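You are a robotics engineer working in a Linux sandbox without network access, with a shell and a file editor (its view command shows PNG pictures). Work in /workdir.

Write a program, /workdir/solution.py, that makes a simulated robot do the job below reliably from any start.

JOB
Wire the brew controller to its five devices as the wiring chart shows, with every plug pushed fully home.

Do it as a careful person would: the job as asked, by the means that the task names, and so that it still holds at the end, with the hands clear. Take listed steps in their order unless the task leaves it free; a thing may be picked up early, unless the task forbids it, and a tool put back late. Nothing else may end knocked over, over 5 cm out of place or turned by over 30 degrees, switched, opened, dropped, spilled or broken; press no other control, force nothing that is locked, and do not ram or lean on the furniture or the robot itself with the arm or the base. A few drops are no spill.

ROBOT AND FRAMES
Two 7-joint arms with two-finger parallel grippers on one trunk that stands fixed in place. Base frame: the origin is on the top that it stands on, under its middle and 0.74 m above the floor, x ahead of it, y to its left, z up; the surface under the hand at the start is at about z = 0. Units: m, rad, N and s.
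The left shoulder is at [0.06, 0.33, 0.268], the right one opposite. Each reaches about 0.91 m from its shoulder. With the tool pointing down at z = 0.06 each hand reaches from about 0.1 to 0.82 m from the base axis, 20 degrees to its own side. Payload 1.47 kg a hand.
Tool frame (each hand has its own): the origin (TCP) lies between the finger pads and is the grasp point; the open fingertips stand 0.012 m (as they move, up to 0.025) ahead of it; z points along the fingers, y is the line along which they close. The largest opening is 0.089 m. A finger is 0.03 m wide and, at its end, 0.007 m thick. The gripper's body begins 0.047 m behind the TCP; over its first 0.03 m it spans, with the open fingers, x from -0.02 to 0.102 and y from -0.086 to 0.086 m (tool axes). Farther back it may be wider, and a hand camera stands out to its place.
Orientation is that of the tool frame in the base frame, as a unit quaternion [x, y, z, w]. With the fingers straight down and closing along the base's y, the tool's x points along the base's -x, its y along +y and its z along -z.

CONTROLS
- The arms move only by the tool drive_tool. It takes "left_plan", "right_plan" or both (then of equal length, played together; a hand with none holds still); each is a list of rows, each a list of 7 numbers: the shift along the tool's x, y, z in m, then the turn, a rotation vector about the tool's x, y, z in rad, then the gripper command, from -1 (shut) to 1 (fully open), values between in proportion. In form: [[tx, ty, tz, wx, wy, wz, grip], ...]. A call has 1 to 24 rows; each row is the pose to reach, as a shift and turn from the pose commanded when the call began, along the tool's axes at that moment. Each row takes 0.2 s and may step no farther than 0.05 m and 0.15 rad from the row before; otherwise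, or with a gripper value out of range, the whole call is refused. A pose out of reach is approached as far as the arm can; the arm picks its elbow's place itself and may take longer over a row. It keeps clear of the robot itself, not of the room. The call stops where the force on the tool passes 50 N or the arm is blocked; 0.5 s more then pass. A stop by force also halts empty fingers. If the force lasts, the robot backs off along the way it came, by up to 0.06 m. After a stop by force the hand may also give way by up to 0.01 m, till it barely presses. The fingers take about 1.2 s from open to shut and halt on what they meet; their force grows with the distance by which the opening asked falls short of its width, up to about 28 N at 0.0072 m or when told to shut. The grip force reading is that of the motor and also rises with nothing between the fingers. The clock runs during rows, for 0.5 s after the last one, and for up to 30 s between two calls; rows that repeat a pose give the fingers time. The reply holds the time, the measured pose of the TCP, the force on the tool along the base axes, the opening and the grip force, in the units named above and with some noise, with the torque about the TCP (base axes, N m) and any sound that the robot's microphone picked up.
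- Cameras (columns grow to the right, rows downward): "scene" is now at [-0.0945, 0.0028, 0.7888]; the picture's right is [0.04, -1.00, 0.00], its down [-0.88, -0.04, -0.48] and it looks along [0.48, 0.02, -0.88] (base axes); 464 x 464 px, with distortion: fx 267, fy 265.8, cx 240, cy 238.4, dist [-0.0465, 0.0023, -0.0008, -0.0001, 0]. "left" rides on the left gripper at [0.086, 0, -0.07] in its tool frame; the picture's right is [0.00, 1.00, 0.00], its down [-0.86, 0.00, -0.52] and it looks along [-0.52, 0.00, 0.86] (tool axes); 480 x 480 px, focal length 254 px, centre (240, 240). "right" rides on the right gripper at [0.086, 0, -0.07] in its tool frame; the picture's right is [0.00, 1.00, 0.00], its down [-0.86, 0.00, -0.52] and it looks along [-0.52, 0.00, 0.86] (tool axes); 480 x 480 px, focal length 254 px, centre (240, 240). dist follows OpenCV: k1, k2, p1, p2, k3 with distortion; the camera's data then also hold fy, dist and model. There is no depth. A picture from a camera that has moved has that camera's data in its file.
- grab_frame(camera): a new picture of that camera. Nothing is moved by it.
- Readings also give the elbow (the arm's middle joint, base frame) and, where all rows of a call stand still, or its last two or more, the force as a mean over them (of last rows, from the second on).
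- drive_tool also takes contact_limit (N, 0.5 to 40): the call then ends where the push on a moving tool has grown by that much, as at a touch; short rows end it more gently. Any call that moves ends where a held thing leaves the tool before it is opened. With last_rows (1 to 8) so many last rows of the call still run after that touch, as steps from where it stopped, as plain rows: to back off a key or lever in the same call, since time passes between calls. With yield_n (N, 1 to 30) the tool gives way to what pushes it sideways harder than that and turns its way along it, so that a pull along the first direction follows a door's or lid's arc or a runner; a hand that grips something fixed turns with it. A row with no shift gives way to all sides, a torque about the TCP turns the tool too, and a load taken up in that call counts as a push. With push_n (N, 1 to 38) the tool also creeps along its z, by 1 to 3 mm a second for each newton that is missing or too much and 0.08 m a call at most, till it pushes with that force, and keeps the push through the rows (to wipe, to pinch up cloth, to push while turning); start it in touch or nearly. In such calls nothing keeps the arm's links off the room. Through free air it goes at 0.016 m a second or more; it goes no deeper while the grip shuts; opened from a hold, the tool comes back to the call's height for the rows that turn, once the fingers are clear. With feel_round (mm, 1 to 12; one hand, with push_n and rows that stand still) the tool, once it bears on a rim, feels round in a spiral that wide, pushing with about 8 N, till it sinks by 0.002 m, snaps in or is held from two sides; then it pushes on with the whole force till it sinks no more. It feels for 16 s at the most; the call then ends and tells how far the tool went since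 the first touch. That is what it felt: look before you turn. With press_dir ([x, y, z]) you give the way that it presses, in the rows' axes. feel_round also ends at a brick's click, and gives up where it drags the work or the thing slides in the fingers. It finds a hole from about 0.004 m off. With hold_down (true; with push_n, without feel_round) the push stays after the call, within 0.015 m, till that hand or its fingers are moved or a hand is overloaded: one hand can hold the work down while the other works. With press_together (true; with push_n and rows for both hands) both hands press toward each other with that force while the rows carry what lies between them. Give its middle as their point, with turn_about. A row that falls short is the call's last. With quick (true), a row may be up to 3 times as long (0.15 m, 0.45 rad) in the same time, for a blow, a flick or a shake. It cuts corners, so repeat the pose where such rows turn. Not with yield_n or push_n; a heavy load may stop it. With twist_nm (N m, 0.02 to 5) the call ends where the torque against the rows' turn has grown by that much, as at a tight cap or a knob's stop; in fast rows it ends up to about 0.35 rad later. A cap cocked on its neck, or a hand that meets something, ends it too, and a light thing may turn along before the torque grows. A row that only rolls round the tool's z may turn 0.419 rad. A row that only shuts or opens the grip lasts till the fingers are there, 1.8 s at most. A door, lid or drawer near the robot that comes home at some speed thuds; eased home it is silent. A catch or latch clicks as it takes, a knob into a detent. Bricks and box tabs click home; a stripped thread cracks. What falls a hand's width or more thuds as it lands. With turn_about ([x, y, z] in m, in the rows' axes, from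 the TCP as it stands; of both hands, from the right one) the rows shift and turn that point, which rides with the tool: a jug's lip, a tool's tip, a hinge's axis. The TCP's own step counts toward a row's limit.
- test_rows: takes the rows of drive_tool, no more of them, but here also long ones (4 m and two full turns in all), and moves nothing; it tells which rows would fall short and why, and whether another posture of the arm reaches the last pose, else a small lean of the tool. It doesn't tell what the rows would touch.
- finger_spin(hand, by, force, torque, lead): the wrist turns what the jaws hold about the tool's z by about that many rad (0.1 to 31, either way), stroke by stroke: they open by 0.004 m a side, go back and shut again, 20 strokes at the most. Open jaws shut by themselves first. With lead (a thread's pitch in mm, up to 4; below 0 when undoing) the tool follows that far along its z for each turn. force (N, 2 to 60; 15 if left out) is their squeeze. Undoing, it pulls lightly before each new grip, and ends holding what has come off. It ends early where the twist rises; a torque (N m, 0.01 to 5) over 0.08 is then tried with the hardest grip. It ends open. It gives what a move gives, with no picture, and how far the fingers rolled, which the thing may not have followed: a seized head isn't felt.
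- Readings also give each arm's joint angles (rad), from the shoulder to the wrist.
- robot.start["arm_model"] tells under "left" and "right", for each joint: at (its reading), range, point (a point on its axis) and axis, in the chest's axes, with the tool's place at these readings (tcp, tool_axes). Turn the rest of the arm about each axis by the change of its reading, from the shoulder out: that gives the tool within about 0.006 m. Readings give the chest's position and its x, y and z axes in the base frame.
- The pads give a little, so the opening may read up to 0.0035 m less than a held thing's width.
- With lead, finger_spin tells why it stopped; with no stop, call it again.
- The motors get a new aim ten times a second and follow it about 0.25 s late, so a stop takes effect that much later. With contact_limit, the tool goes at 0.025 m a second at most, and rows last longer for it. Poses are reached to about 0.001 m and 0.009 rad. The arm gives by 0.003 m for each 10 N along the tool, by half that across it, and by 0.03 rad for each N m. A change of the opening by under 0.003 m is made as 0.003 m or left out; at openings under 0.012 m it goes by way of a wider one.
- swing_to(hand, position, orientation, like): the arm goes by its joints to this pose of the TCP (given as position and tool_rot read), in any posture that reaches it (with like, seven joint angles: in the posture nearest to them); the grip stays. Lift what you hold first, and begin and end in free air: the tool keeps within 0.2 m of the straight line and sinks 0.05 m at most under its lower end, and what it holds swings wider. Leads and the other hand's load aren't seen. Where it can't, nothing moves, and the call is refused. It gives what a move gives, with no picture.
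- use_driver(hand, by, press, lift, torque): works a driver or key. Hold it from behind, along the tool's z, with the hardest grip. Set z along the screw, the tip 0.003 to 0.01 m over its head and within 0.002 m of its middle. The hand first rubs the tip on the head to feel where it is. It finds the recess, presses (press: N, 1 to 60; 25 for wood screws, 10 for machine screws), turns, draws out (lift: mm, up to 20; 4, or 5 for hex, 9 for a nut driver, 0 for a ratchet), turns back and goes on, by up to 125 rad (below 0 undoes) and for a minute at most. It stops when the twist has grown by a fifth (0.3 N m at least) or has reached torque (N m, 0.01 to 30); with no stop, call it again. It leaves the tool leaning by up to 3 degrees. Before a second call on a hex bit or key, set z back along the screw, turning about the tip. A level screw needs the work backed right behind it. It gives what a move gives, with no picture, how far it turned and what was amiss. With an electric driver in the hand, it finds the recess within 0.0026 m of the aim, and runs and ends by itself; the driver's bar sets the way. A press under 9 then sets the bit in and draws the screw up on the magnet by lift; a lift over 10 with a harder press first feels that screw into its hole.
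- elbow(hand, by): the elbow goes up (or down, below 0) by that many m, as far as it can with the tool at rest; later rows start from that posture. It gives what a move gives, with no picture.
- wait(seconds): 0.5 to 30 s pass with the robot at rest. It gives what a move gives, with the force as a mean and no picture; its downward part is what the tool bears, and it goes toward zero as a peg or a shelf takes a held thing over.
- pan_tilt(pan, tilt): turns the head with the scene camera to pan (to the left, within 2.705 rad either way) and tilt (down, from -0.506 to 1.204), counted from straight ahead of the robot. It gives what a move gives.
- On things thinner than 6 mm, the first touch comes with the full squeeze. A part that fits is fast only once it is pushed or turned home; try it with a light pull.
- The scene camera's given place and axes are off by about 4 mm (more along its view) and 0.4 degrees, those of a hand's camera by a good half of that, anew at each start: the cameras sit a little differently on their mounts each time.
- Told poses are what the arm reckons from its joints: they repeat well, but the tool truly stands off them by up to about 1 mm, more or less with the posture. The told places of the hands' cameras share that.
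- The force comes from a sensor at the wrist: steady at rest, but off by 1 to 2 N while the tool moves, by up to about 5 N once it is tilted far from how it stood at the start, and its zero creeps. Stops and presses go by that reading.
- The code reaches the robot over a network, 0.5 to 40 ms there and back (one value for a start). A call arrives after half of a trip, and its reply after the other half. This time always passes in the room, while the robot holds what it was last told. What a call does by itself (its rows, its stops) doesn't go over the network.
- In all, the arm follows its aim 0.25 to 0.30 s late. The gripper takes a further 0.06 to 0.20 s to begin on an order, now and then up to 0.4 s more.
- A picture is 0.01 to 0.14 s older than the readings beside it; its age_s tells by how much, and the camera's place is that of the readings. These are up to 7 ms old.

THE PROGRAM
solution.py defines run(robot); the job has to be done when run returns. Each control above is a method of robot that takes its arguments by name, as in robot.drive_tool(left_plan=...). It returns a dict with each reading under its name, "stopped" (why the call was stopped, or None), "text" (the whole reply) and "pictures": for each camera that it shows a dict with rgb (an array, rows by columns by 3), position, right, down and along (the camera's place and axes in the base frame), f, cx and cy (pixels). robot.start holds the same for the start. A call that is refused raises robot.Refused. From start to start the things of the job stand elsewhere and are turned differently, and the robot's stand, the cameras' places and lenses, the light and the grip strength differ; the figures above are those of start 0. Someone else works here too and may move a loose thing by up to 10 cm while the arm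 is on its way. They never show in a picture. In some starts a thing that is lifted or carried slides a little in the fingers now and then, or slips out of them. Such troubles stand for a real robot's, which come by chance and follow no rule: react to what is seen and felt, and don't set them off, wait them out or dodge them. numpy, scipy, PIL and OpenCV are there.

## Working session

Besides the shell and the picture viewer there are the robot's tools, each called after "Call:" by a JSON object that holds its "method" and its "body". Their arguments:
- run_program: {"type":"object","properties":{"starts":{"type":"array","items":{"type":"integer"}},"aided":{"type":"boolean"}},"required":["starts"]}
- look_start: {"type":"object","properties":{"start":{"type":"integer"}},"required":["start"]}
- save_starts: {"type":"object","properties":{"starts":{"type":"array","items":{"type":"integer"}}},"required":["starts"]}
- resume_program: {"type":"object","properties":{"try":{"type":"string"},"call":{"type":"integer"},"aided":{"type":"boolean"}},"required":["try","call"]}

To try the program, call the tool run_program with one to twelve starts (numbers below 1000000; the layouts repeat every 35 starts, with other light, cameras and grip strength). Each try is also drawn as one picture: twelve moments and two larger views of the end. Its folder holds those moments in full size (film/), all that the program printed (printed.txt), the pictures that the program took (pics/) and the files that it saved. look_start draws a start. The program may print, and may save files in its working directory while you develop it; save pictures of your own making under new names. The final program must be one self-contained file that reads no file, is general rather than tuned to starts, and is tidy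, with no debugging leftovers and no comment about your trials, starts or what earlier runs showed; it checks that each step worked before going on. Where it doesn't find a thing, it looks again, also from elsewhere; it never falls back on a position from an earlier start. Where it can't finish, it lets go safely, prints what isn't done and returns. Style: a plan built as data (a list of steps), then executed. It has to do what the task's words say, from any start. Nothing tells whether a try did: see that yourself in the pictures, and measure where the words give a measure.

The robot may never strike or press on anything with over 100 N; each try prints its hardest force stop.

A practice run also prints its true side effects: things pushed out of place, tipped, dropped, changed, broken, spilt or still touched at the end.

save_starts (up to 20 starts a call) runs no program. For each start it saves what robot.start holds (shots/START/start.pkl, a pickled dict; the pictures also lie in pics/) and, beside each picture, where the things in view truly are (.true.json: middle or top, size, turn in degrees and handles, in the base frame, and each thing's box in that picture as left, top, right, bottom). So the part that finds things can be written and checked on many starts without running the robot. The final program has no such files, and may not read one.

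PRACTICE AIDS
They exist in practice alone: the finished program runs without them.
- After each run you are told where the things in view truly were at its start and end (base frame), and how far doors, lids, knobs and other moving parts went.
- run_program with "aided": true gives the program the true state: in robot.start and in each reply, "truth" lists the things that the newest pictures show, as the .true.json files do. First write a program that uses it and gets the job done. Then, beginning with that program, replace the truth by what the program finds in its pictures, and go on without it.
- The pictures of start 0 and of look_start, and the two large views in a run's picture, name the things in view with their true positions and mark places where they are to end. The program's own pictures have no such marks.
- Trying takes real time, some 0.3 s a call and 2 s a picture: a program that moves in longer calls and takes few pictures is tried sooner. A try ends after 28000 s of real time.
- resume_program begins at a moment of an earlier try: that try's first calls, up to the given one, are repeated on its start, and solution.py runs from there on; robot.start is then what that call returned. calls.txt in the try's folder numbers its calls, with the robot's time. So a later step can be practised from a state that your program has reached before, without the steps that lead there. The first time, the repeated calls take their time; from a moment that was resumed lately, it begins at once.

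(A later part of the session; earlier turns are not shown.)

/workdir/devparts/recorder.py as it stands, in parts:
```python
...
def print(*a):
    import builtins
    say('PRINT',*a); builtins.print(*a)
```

```bash
cd /workdir && cat maps.py pics.py brief.py calls.py dev.py edit.py; ls runs | tail -20; ls shots/0 shots/0/pics; cat shots/0/pics/000_scene.true.json | head -c 2500
```

```text
from dev import *
def setup(path):
    L=loadlog(path); V=views_of(L,''); H=[v for v in V if v.tag in('','holes') and v.side!='scene']; b,m,_=fit_board(H,board0(L))
    for v in V:
        if v.side in m: v.remount(m[v.side])
    return L,V,b
def surveys(V):
    S=[]; 
    for k,v in enumerate(V):
        if v.tag=='survey':
            if k and V[k-1].tag=='survey' and len(S[-1])<3: S[-1].append(v)
            else: S.append([v])
    return S
def seated_at(path,n):
    seated=[]
    for l in open(path+'/dev.txt'):
        if l.startswith('SEATED') and int(l.split()[1])<=n: seated=eval(l.split(None,2)[2])
    return seated
def photo(views,b,T):
    im=np.zeros((*T.SIZE,3),np.uint8); best=np.full(T.SIZE,9.)
    for v in views:
        px=v.project(b.at(T.cells)); e=b.local(v.eye.p); st=np.linalg.norm(T.cells[...,:2]-e[:2],axis=-1)/e[2]; ok=v.shows(px)&(px[...,1]<258)&(st<best)
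        im[ok]=bgr(v.sample(px,method=cv2.INTER_CUBIC))[ok]; best[ok]=st[ok]
    return im[::-1,::-1].copy()
if __name__=='__main__':
    path=sys.argv[1]; L,V,b=setup(path); S=surveys(V); ims=[]; lab=[]; mode=sys.argv[2]
    for n in sys.argv[3:]:
        if n=='all': sel=S
        else: sel=[min(S,key=lambda s:abs(s[-1].n-int(n)))]
        for s in sel:
            T=TopView(s,b); seated=seated_at(path,s[-1].n)
            if 'p' in mode: ims.append(photo(s,b,T)[20:340,30:860]); lab.append(s[-1].n)
            if 'm' in mode: ims.append(draw_top(T,[p for c in WIRING for p in T.plugs(c,[k for k in WIRING[c] if k in seated])])[20:340,30:860]); lab.append(s[-1].n)
    mont(ims,'tmp/a.png',2 if len(ims)<9 else 3,1.1 if len(ims)<9 else 0.7,labels=lab)
from dev import *
# pics.py run tagprefix lo hi [cols scale crop]
L=loadlog(sys.argv[1]); V=[v for t in sys.argv[2].split(',') for v in views_of(L,t) if int(sys.argv[3])<=v.n<=int(sys.argv[4])]; V.sort(key=lambda v:v.n)
cols=int(sys.argv[5]) if len(sys.argv)>5 else 4; sc=float(sys.argv[6]) if len(sys.argv)>6 else 1
crop=eval(sys.argv[7]) if len(sys.argv)>7 else None
mont([up(v) for v in V],'tmp/a.png',cols,sc,crop,[f'{v.n} {v.tag}' for v in V])
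import sys,re,glob
for path in sorted(glob.glob('/workdir/runs/%03d_*'%int(sys.argv[1])),key=lambda p:int(p.split('start')[1])):
    if len(sys.argv)>2 and path.split('start')[1] not in sys.argv[2:]: continue
    print('#####',path.split('/')[-1]); cur=None; rows=[]
    for l in open(path+'/dev.txt'):
        l=l.rstrip()
        if l.startswith('=='): cur={'head':l[3:].replace('controller ','c').replace(' unseen []',''),'n':0,'odd':[]}; rows.append(cur)
        elif l.startswith('SEATED'): pass
        elif cur is None or l.startswith('seat') or not l.startswith(('  ','PRINT')): rows.append({'head':l[:400],'odd':['.']})
        elif l.startswith('  choose'):
            cur['n']+=1; cur['choose']=l.split(None,2)[2]
        elif l.startswith('  seen'):
            e=eval(l[l.index('['):l.index(']')+1]); a=int(l.split()[-1])
            if max(map(abs,e))>2.9 or abs(a)>5: cur['odd'].append(l.strip())
        elif l.startswith('  gap'):
            g=float(l.split()[1]); cur['gap']=g
            if g>0.008 and abs(g-(0.017 if 'white' in cur['head'] else 0.013))>0.0006 or g<0.002: cur['odd'].append('gap %g'%g)
        elif l.startswith('   pushed'):
            p,r,f=[eval(x) for x in re.findall(r'\[[-0-9., ]+\]',l)]; tip=15 if ('blue' in cur['head'] or 'yellow' in cur['head']) else 11
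            if abs(p[0]-tip)>2.5 or abs(p[2])>2.2 or abs(r[1])>3 or f[0]<-27 or 'snap' not in l: cur['odd']+= [cur.get('touch',''),cur.get('felt',''),l.strip()]
        elif l.startswith('   touch'): cur['touch']=l.strip().split('] ')[0]+']'
        elif l.startswith('   felt'): cur['felt']=l.strip().split('] ')[0]+']'
        elif l.startswith('PRINT'): cur['odd'].append(l[6:].split(': ',1)[-1][:200] if 'Not done' not in l else l[6:])
        else: cur['odd'].append(l.strip()[:200])
    ok=0
    for r in rows:
        c=r.get('choose','')
        if r['odd'] or 'to None' not in c or r['n']!=2 or 'unseen' in r['head']: print(r['head'],'|',c.replace(' False','').replace("'",''),'| n%d'%r['n'] if r.get('n',2)!=2 else '',' '.join(r['odd']))
        else: ok+=1
    print('plain',ok)
from dev import *
L=loadlog(sys.argv[1]); b=board0(L); s='left'
for n,name,kw,r,tag in L:
    if int(sys.argv[2])<=n<=int(sys.argv[3]) and 'left_position' in r:
        s=kw.get('hand') or ('left' if 'left_plan' in kw else 'right')
        P=Pose(np.array(r[s+'_position']),Rotation.from_quat(r[s+'_tool_rot']).as_matrix()@DOWN)
        print(n,tag,name[:5],s[0],np.round(b.local(P.p),3),'yaw %.2f'%P.yaw,np.round(r[s+'_ft_force'],1),r[s+'_finger_gap'],(r['stopped'] or '')[:110],[l for l in r['text'].splitlines() if 'heard' in l] or '')
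import glob,pickle,json,time,sys
exec(''.join(open(f).read() for f in sorted(glob.glob('/workdir/parts/*.py'))))
from mont import mont
def start(i): return pickle.load(open(f'/workdir/shots/{i}/start.pkl','rb'))
def truth(i):
    return json.load(open(f'/workdir/shots/{i}/pics/000_scene.true.json'))['things']
def loadlog(path):
    if isinstance(path,int): path=glob.glob('/workdir/runs/%03d_*'%path)[0]
    L=pickle.load(open(path+'/log.pkl','rb'))
    for n,name,kw,r,tag in L:
        for c,p in (r.get('pictures') or {}).items(): p['rgb']=cv2.imdecode(p['rgb'],1)
    return L
def bgr(rgb): return np.ascontiguousarray(np.clip(rgb,0,255).astype(np.uint8)[:,:,::-1])
np.set_printoptions(precision=4,suppress=True,linewidth=160)
def views_of(L,tagstart):
    out=[]
    for n,name,kw,r,tag in L:
        if 'left_position' in r: last=r
        if name=='grab_frame' and tag.startswith(tagstart):
            c=kw['camera']
            tool=Pose(np.array(last[c+'_position']),Rotation.from_quat(last[c+'_tool_rot']).as_matrix()@DOWN) if c!='scene' else None
            v=View(r['pictures'][c],c,tool); v.tag=tag; v.n=n; v.reply=r; v.last=last; out.append(v)
    return out
def board0(L): return find_board([View(p) for p in L[0][3]['pictures'].values()])[0]
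def ortho(v,board,z=0.005,res=0.001,x=(-0.36,0.04),y=(-0.42,0.44)):
    P=board.at(mesh(np.arange(x[1],x[0],-res),np.arange(y[1],y[0],-res),z)[:,:,0]); px=v.project(P)
    return bgr(v.sample(px,method=cv2.INTER_CUBIC)*v.shows(px)[...,None])
def up(v): return bgr(v.rgb)[::-1,::-1].copy()
COL={'red':(0,0,255),'black':(60,60,60),'yellow':(0,220,255),'blue':(255,80,0),'white':(255,255,255)}
def draw_top(T,plugs=(),s=1.0):
    im=np.zeros((*T.SIZE,3),np.float32); im[T.seen]=(90,140,120)
    for c,m in T.shares.items(): im=im*(1-m[...,None])+m[...,None]*np.array(COL[c])
    im=cv2.resize(im.astype(np.uint8)[::-1,::-1].copy(),None,fx=s,fy=s)
    def px(P): c=(np.asarray(P)[...,:2]-T.CORNER)/T.CELL; return np.round((np.stack([T.SIZE[1]-0.5-c[...,1],T.SIZE[0]-0.5-c[...,0]],-1)*s-0.5)*16).astype(np.int32)
    for p in plugs:
        k=kind_of(p.colour); w=k.width/2
        cv2.polylines(im,[px(p.pose.at([(0,w,0),(-BODY,w,0),(-BODY,-w,0),(0,-w,0),(0,0,0),(k.tip,0,0),(0,0,0)]))],True,(255,0,255),1,cv2.LINE_AA,4)
        if len(p.cord): cv2.polylines(im,[px(p.cord)],False,(255,0,255),1,cv2.LINE_AA,4)
        cv2.putText(im,'%.2f'%p.score,tuple((px(p.pose.p)//16+(8,0)).tolist()),0,0.4,(0,0,0),1)
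    return im
def true_pose(t,board):
    kind=kind_of(t['name'].split()[0])
    return board.inverse()@placed(*t['centre'],np.radians(t['yaw']+90))@placed(t['size'][2]/2-kind.tip,0,0)
def sub(f,*pairs):
    s=open(f).read()
    for a,b in pairs:
        assert s.count(a)==1,(f,a,s.count(a))
        s=s.replace(a,b)
    open(f,'w').write(s)
def between(f,a,b,new):
    s=open(f).read(); i=s.index(a); j=s.index(b,i) if b else len(s)
    open(f,'w').write(s[:i]+new+s[j:])
004_start12
005_start12
006_start12
007_start12
008_start12
009_start8
010_start0
010_start1
010_start2
010_start3
010_start4
010_start9
011_start0
012_start2
013_start0
014_start0
015_start1
015_start2
015_start4
015_start8
shots/0:
pics
start.pkl

shots/0/pics:
000_left.json
000_left.png
000_left.true.json
000_right.json
000_right.png
000_right.true.json
000_scene.json
000_scene.png
000_scene.true.json
{"time_s": 0.0, "things": [{"name": "red lead", "centre": [0.263, 0.216, 0.003], "corners": [[0.18, 0.23, 0.003], [0.187, 0.179, 0.006], [0.37, 0.201, 0.007], [0.367, 0.267, 0.007]], "top_z": 0.007, "box": [168, 224, 192, 281]}, {"name": "red plug", "centre": [0.388, 0.271, 0.007], "size": [0.013, 0.013, 0.046], "yaw": -79.0, "tilt": 90, "foot_top_z": [0.0, 0.013], "box": [167, 213, 171, 225]}, {"name": "red plug", "centre": [0.391, 0.205, 0.007], "size": [0.013, 0.013, 0.046], "yaw": -80.0, "tilt": 90, "foot_top_z": [0.0, 0.013], "box": [186, 213, 190, 225]}, {"name": "black lead", "centre": [0.279, 0.141, 0.004], "corners": [[0.197, 0.131, 0.002], [0.383, 0.084, 0.007], [0.382, 0.148, 0.007], [0.201, 0.184, 0.003]], "top_z": 0.007, "box": [185, 222, 223, 275]}, {"name": "black plug", "centre": [0.403, 0.142, 0.007], "size": [0.013, 0.013, 0.046], "yaw": -105.0, "tilt": 90, "foot_top_z": [0.0, 0.013], "box":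 [203, 211, 209, 223]}, {"name": "black plug", "centre": [0.404, 0.079, 0.007], "size": [0.013, 0.013, 0.046], "yaw": -105.0, "tilt": 90, "foot_top_z": [0.0, 0.013], "box": [222, 212, 228, 223]}, {"name": "blue lead", "centre": [0.296, 0.038, 0.003], "corners": [[0.211, 0.042, 0.002], [0.386, -0.029, 0.007], [0.408, 0.035, 0.007], [0.226, 0.089, 0.002]], "top_z": 0.007, "box": [215, 217, 256, 273]}, {"name": "blue plug", "centre": [0.431, 0.027, 0.007], "size": [0.013, 0.013, 0.05], "yaw": -109.0, "tilt": 90, "foot_top_z": [0.0, 0.013], "box": [237, 206, 244, 218]}, {"name": "blue plug", "centre": [0.409, -0.037, 0.007], "size": [0.013, 0.013, 0.05], "yaw": -109.0, "tilt": 90, "foot_top_z": [0.0, 0.013], "box": [255, 212, 262, 224]}, {"name": "white lead", "centre": [0.261, -0.125, 0.003], "corners": [[0.18, -0.151, 0.002], [0.367, -0.162, 0.007], [0.369, -0.094, 0.007], [0.183, -0.094, 0.002]], "top_z": 0.007, "box": [273, 228, 298, 285]}, {"name": "white plug", "centre": [0.391, -0.095, 0.007], "size": [0.017, 0.013, 0.045], "yaw": -92.0, "tilt": 90, "foot_top_z": [0.0, 0.013], "box": [273, 217, 278, 228]}, {"name": "white plug", "centre": [0.388, -0.163, 0.007], "size": [0.017, 0.013, 0.045], "yaw": -92.0, "tilt": 90, "foot_top_z": [0.0, 0.013], "box": [293, 219, 298, 230]}, {"name": "yellow lead", "centre": [0.175, -0.219, 0.003], "corners": [[0.092, -0.233, 0.002], [0.274, -0.271, 0.007], [0.286, -0.204, 0.007], [0.103, -0.182, 0.002]], "top_z": 0.007, "box": [303, 252, 331, 317]}, {"name": "yellow plug", "centre": [0.309, -0.208, 0.007], "size": 
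```

View /workdir/start0/pics/000_scene.png

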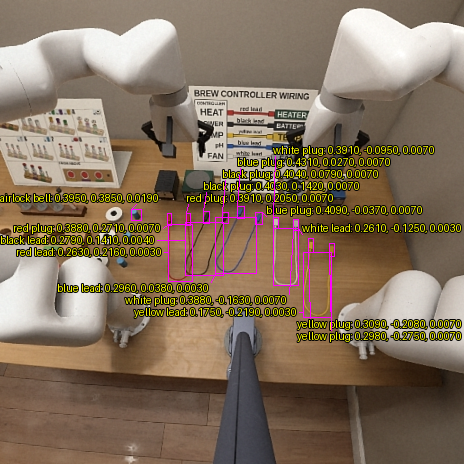

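```bash
cd /workdir && python brief.py 15 4 2 && python maps.py runs/015_start4 p all
```

```text
##### 015_start2
board 0.6923 [0.515, -0.0502, 0.0001] 0.0 15 |   .
43 white cFAN [-0.0781, -0.1135] -0.62 | right cost 0.07 back 0.0 {} to None  seen white 0.93 err [3.2, 0.9, -0.4] 1
422 yellow cTEMP [-0.0407, -0.1804] -0.74 | right cost 1.92 back 0.071 {} to [-0.201, -0.265]  
460 yellow cTEMP [-0.0707, -0.2658] 0.27 | right cost 1.21 back 0.0 {} to None | n3 seen yellow 0.72 err [-9.4, 12.0, -3.4] 90 seen yellow 0.77 err [-10.1, 11.6, -3.4] 89 touch [3.4, 0.3, -1.1] felt [6.5, 0.1, 4.9] pushed [8.6, -0.0, 5.8] [-0.2, -2.4, 0.0] [-38.4, -4.0, 2.3] the plug doesn't go home
534 red cHEAT [-0.1669, 0.2071] -0.15 | left cost 1.26 back 0.023 {} to [-0.233, 0.235]  
663 yellow cTEMP [-0.0997, -0.2828] -0.17 | right cost 0.21 back 0.0 {} to None  seen yellow 0.73 err [-18.7, 10.2, -6.4] 132 gap 0.0168 touch [6.8, 0.8, -0.5] felt [8.5, 1.8, -1.3] pushed [18.3, 2.3, 2.2] [0.3, 3.4, -0.1] [-24.3, 0.5, 5.0] the plug doesn't go home
727 yellow cTEMP [-0.1219, -0.3169] -0.15 | right cost 0.26 back 0.0 {} to None  seen yellow 0.69 err [-21.1, 7.2, -6.4] 143 gap 0.018 touch [6.3, 0.2, -0.2] felt [6.4, 0.6, -0.4] pushed [18.6, 1.3, 3.9] [-0.3, 3.3, 0.1] [-24.0, 0.2, 3.2] the plug doesn't go home
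787 yellow cTEMP [-0.1556, -0.294] -0.38 | right cost 0.25 back 0.0 {} to None  seen yellow 0.81 err [-21.0, -0.2, -0.4] -179
seat ('red', -0.0005, 0.8033) ('red', -0.0005, 0.8288) ('bla', -0.0015, 0.8113) ('bla', -0.0025, 0.657) ('yel', -0.0035, 0.7271) ('yel', -0.0035, 0.7088) ('blu', -0.0005, 0.8626) ('blu', -0.0005, 0.8899) ('whi', -0.0005, 0.9177) ('whi', -0.0015, 0.8301) |   .
plain 8
##### 015_start4
board 0.6439 [0.4142, -0.0506, -0.0] -0.0008 15 |   .
34 white cFAN [-0.0058, -0.0698] -0.02 unseen ['TEMP'] | right cost 0.17 back 0.0 {} to None  stopped in row 1 (right hand): the force on the tool changed by as much as was asked; the commanded pose now lies on the row's line, as far along as the tool got
57 red HEATER [-0.0107, 0.3354] -0.02 unseen ['TEMP'] | left cost 0.51 back 0.0 {} to None  
98 white FAN [-0.0045, -0.1357] 0.01 unseen ['TEMP'] | right cost 0.51 back 0.0 {black: 0.08} to None  stopped in row 1 (right hand): the force on the tool changed by as much as was asked; the commanded pose now lies on the row's line, as far along as the tool got
120 blue pH [-0.0425, 0.005] -0.18 unseen ['TEMP'] | right cost 0.82 back 0.0 {red: 0.03} to None  
175 white cFAN [-0.0066, -0.071] -0.0 unseen ['TEMP'] | right cost 1.95 back 0.023 {} to [-0.088, -0.1]  
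202 black cPOWER [-0.1051, 0.0819] -0.56 unseen ['TEMP'] | left cost 0.14 back 0.0 {} to None  
244 red cHEAT [-0.0138, 0.2706] 0.33 unseen ['TEMP'] | left cost 0.18 back 0.0 {} to None  
289 white cFAN [-0.046, -0.103] -0.07 unseen ['BATTERY', 'cTEMP', 'TEMP'] | right cost 0.08 back 0.0 {} to None  
333 yellow TEMP [-0.1203, -0.2122] -0.33 unseen ['BATTERY'] | right cost 1.24 back 0.0 {white: 0.11} to None  
378 blue cpH [-0.0789, -0.0208] 0.75 unseen ['BATTERY'] | left cost 0.16 back 0.0 {} to None  touch [1.5, -0.2, 0.2] felt [6.1, 0.6, 1.9] pushed [14.9, 0.7, 2.4] [0.2, -6.9, 0.1] [-20.0, 2.2, 2.0] ['heard: snap']
426 yellow cTEMP [-0.0975, -0.1482] -0.5 unseen ['BATTERY'] | right cost 1.07 back 0.0 {blue: 0.15} to None  
471 white FAN [-0.0053, -0.1362] 0.02 unseen ['BATTERY'] | right cost 1.94 back 0.023 {} to [-0.103, -0.135]  Not done: the black lead is not in BATTERY. Not done: the white lead is not in FAN.
seat ('red', -0.0005, 0.8404) ('red', -0.0005, 0.8568) ('bla', None, (0.0)) ('bla', -0.0005, 0.6562) ('yel', 0.0005, 0.7423) ('yel', -0.0015, 0.7748) ('blu', 0.0005, 0.8665) ('blu', 0.0005, 0.884) ('whi', 0.0005, 0.9479) ('whi', None, (0.0)) |   .
plain 0
```

View /workdir/tmp/a.png

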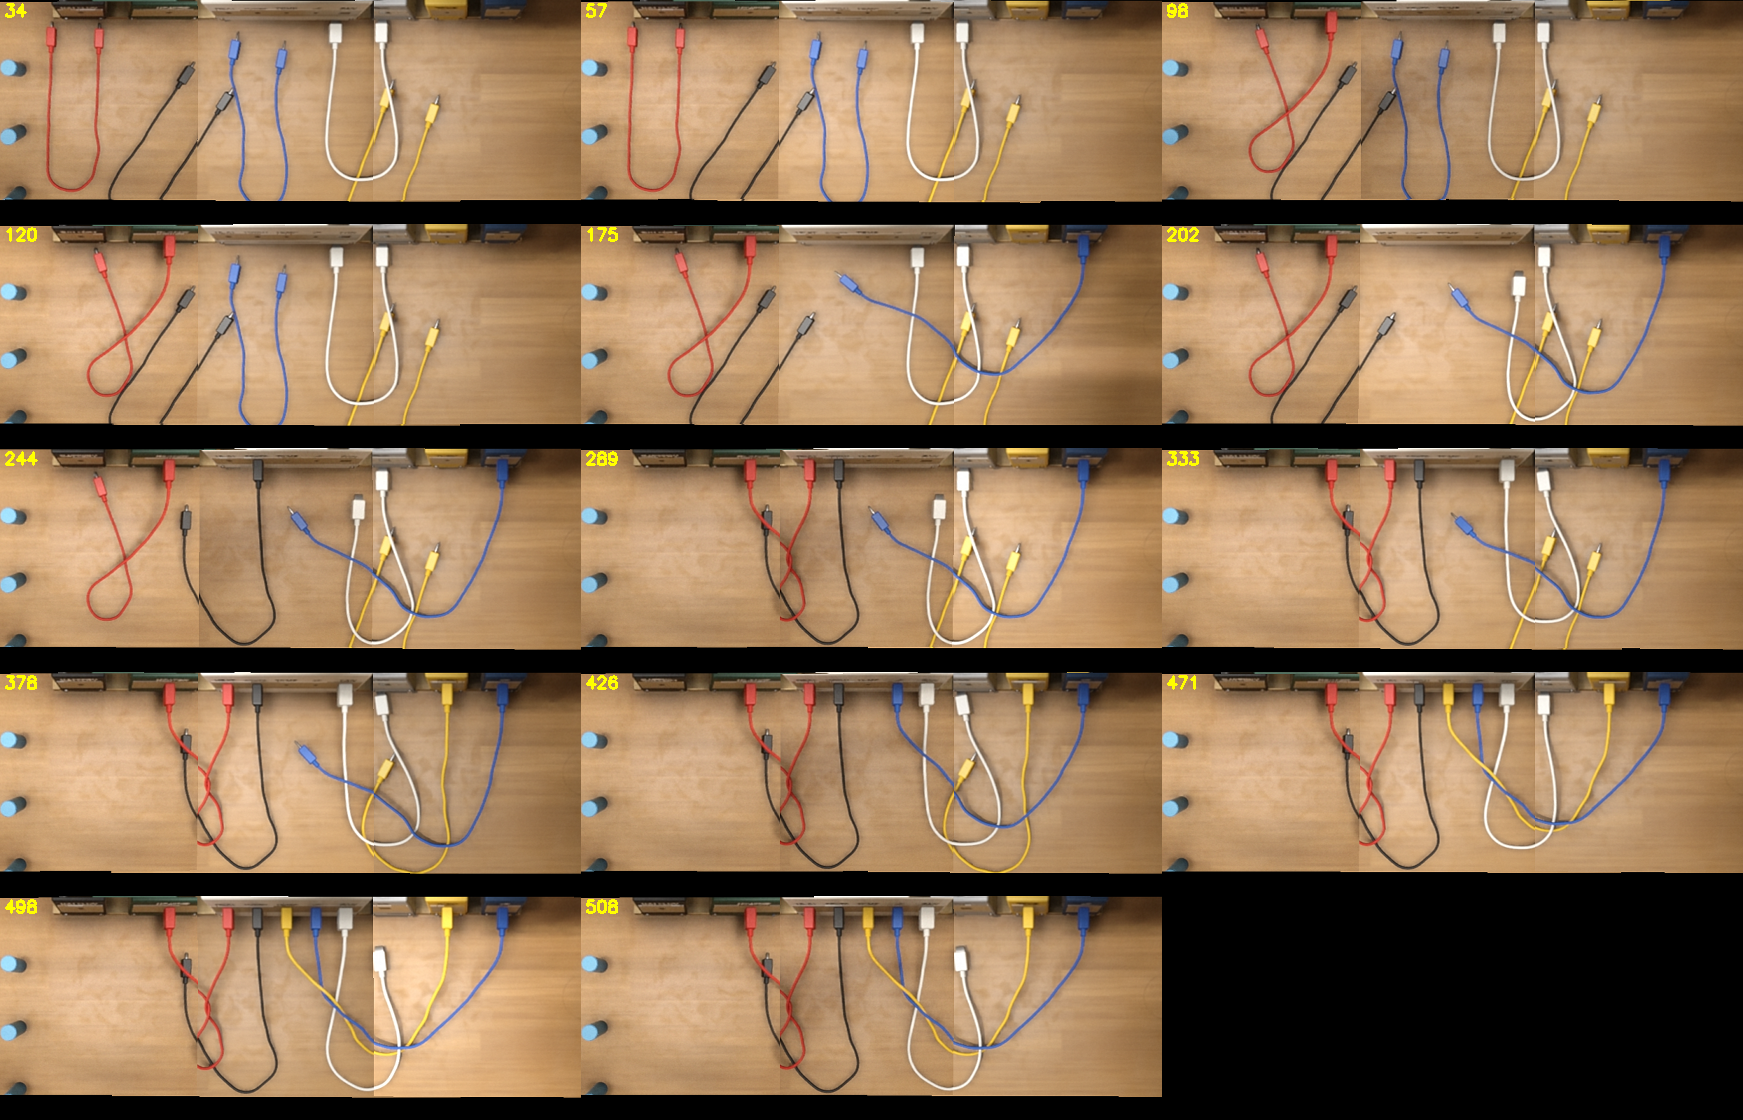

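```bash
cd /workdir && ls runs/015_start8 runs/015_start8/film | head -40; tail -12 runs/015_start8/dev.txt | cut -c1-220; python calls.py runs/015_start8 0 2000 | tail -42 | cut -c1-150
```

```text
runs/015_start8:
calls.txt
dev.txt
film
film.png
log.pkl
pics
printed.txt
solution.py

runs/015_start8/film:
00_0s.png
01_23s.png
02_45s.png
03_87s.png
04_111s.png
05_141s.png
06_193s.png
07_246s.png
08_306s.png
09_408s.png
10_504s.png
11_600s.png
    self.views = [self.view_from(side, placed(-0.03, y, 0.24, 0, -0.25)) for side, y in stations]
                  ~~~~~~~~~~~~~~^^^^^^^^^^^^^^^^^^^^^^^^^^^^^^^^^^^^^^^^
  File "solution.py", line 914, in view_from
    arm.follow(arm.best_route([self.board @ pose], self.board)[1])
    ~~~~~~~~~~^^^^^^^^^^^^^^^^^^^^^^^^^^^^^^^^^^^^^^^^^^^^^^^^^^^^
  File "solution.py", line 844, in follow
    self.swing(q)
    ~~~~~~~~~~^^^
  File "solution.py", line 816, in swing
    raise Setback("the arm met something in a swing")
<run_path>.Setback: the arm met something in a swing

365 survey drive l [-0.027  0.25   0.24 ] yaw 0.00 [-0.2  0.3  0.3] 0.0221  
367 survey swing l [-0.029 -0.001  0.24 ] yaw 0.01 [0.1 0.5 0.1] 0.0221  
368 survey drive l [-0.029 -0.     0.24 ] yaw 0.01 [-0.3  0.2  0.2] 0.0221  
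370 survey swing l [-0.123  0.349  0.391] yaw 0.81 [-0.4  0.3  0.3] 0.0221  
371 survey swing r [-0.03 -0.25  0.24] yaw 0.00 [-0.3 -0.4 -0.4] 0.0221  
372 survey drive r [-0.03 -0.25  0.24] yaw 0.00 [-0.3 -0.5  0. ] 0.0221  
374 survey swing r [-0.159 -0.023  0.18 ] yaw -0.63 [ 0.1 -0.2 -0.2] 0.0221  
375 survey drive r [-0.157 -0.023  0.135] yaw -0.63 [ 0.1 -0.4 -0.3] 0.028  
376 survey drive r [-0.157 -0.023  0.135] yaw -0.63 [ 0.2 -0.4 -0.4] 0.028  
378 take drive r [-0.155 -0.023  0.11 ] yaw -0.62 [ 0.3 -0.3 -0.2] 0.028  
379 take drive r [-0.155 -0.023  0.11 ] yaw -0.62 [-0.1 -0.2 -0.6] 0.028  
380 take drive r [-0.155 -0.022  0.038] yaw -0.62 [-0.3 -0.8  1.3] 0.028 stopped in row 10 (right hand): the force on the tool changed by as much as w
381 take drive r [-0.155 -0.022  0.039] yaw -0.62 [-0.3 -0.4 -0.3] 0.028  
382 letgo drive r [-0.155 -0.022  0.039] yaw -0.62 [ 0.1 -0.3 -0.3] 0.0249  
383 letgo drive r [-0.155 -0.023  0.09 ] yaw -0.62 [ 0.  -0.5 -0.5] 0.0249  
384 letgo drive r [-0.155 -0.023  0.181] yaw -0.62 [ 0.1 -0.2 -0.1] 0.0249  
385 survey swing r [-0.03  -0.251  0.24 ] yaw 0.00 [-0.2 -0.3 -0.3] 0.0249  
386 survey drive r [-0.03 -0.25  0.24] yaw 0.00 [-0.3 -0.2 -0.2] 0.0249  
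388 survey swing r [-0.029  0.001  0.24 ] yaw 0.00 [-0.1 -0.5 -0.2] 0.0249  
389 survey drive r [-0.029  0.     0.24 ] yaw -0.00 [-0.1 -0.6 -0.1] 0.0249  
391 survey swing r [-0.122 -0.335  0.388] yaw -0.51 [ 0.  -0.3  0. ] 0.0249  
392 survey swing l [-0.064  0.314  0.262] yaw 0.40 [-0.2  0.4  0. ] 0.0221  
393 survey swing l [-0.028  0.249  0.24 ] yaw 0.00 [-0.2  0.5 -0.3] 0.0221  
394 survey drive l [-0.028  0.25   0.24 ] yaw 0.00 [0.  0.5 0.1] 0.0221  
396 survey swing l [-0.085  0.28   0.18 ] yaw 0.37 [-0.1  0.3  0. ] 0.0221  
397 survey swing l [-0.135  0.246  0.18 ] yaw 0.70 [-0.3  0.1  0.6] 0.0221  
398 survey drive l [-0.135  0.246  0.135] yaw 0.69 [-0.4  0.   0.3] 0.0249  
399 survey drive l [-0.135  0.246  0.136] yaw 0.69 [-0.3 -0.1  0.5] 0.0249  
401 take drive l [-0.134  0.246  0.109] yaw 0.72 [-0.4  0.3  0.5] 0.0249  
402 take drive l [-0.136  0.245  0.11 ] yaw 0.71 [-0.2  0.   0.2] 0.0249  
403 take drive l [-0.135  0.246  0.11 ] yaw 0.72 [-0.1 -0.1  0.4] 0.0249  
404 take drive l [-0.135  0.246  0.11 ] yaw 0.72 [-0.1  0.2  0.3] 0.0249  
405 take drive l [-0.135  0.245  0.028] yaw 0.72 [-0.1 -0.1  0.5] 0.0249  
406 take drive l [-0.135  0.245  0.028] yaw 0.72 [0.  0.2 0.2] 0.0132  
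407 take drive l [-0.134  0.245  0.04 ] yaw 0.72 [-0.3  0.1  0.3] 0.0132  
408 take drive l [-0.149  0.246  0.09 ] yaw 0.72 [ 0.1  0.3 -0.3] 0.0132  
409 lay drive l [-0.163  0.263  0.09 ] yaw 0.23 [ 1.8  0.6 -0.9] 0.0129 stopped in row 7 (left hand): the force on the tool changed by as much as was 
410 lay drive l [-0.163  0.263  0.03 ] yaw 0.23 [ 0.3 -0.2  0.2] 0.0129  
411 letgo drive l [-0.163  0.263  0.03 ] yaw 0.23 [0.1 0.  0.2] 0.0221  
412 letgo drive l [-0.163  0.263  0.09 ] yaw 0.23 [ 0.7  0.  -0.3] 0.0221  
413 letgo drive l [-0.155  0.266  0.173] yaw 0.24 [ 36.3   5.5 -30.5] 0.0224  
414 survey swing l [-0.138  0.281  0.185] yaw 0.28 [ 16.5  -8.  -17.6] 0.0297 stopped (left hand): the force on the tool passed its limit at 62 N (the
```

```bash
cd /workdir && python pics.py runs/015_start8 survey,close 384 420 3 1.1 && python - <<'E'
import cv2
a=cv2.imread('/workdir/tmp/a.png'); f=cv2.imread('/workdir/runs/015_start8/film.png'); print(a.shape,f.shape)
cv2.imwrite('/workdir/tmp/b.png',f[int(f.shape[0]*0.5):])
E
```

```text
(1056, 1584, 3) (1000, 1280, 3)
```

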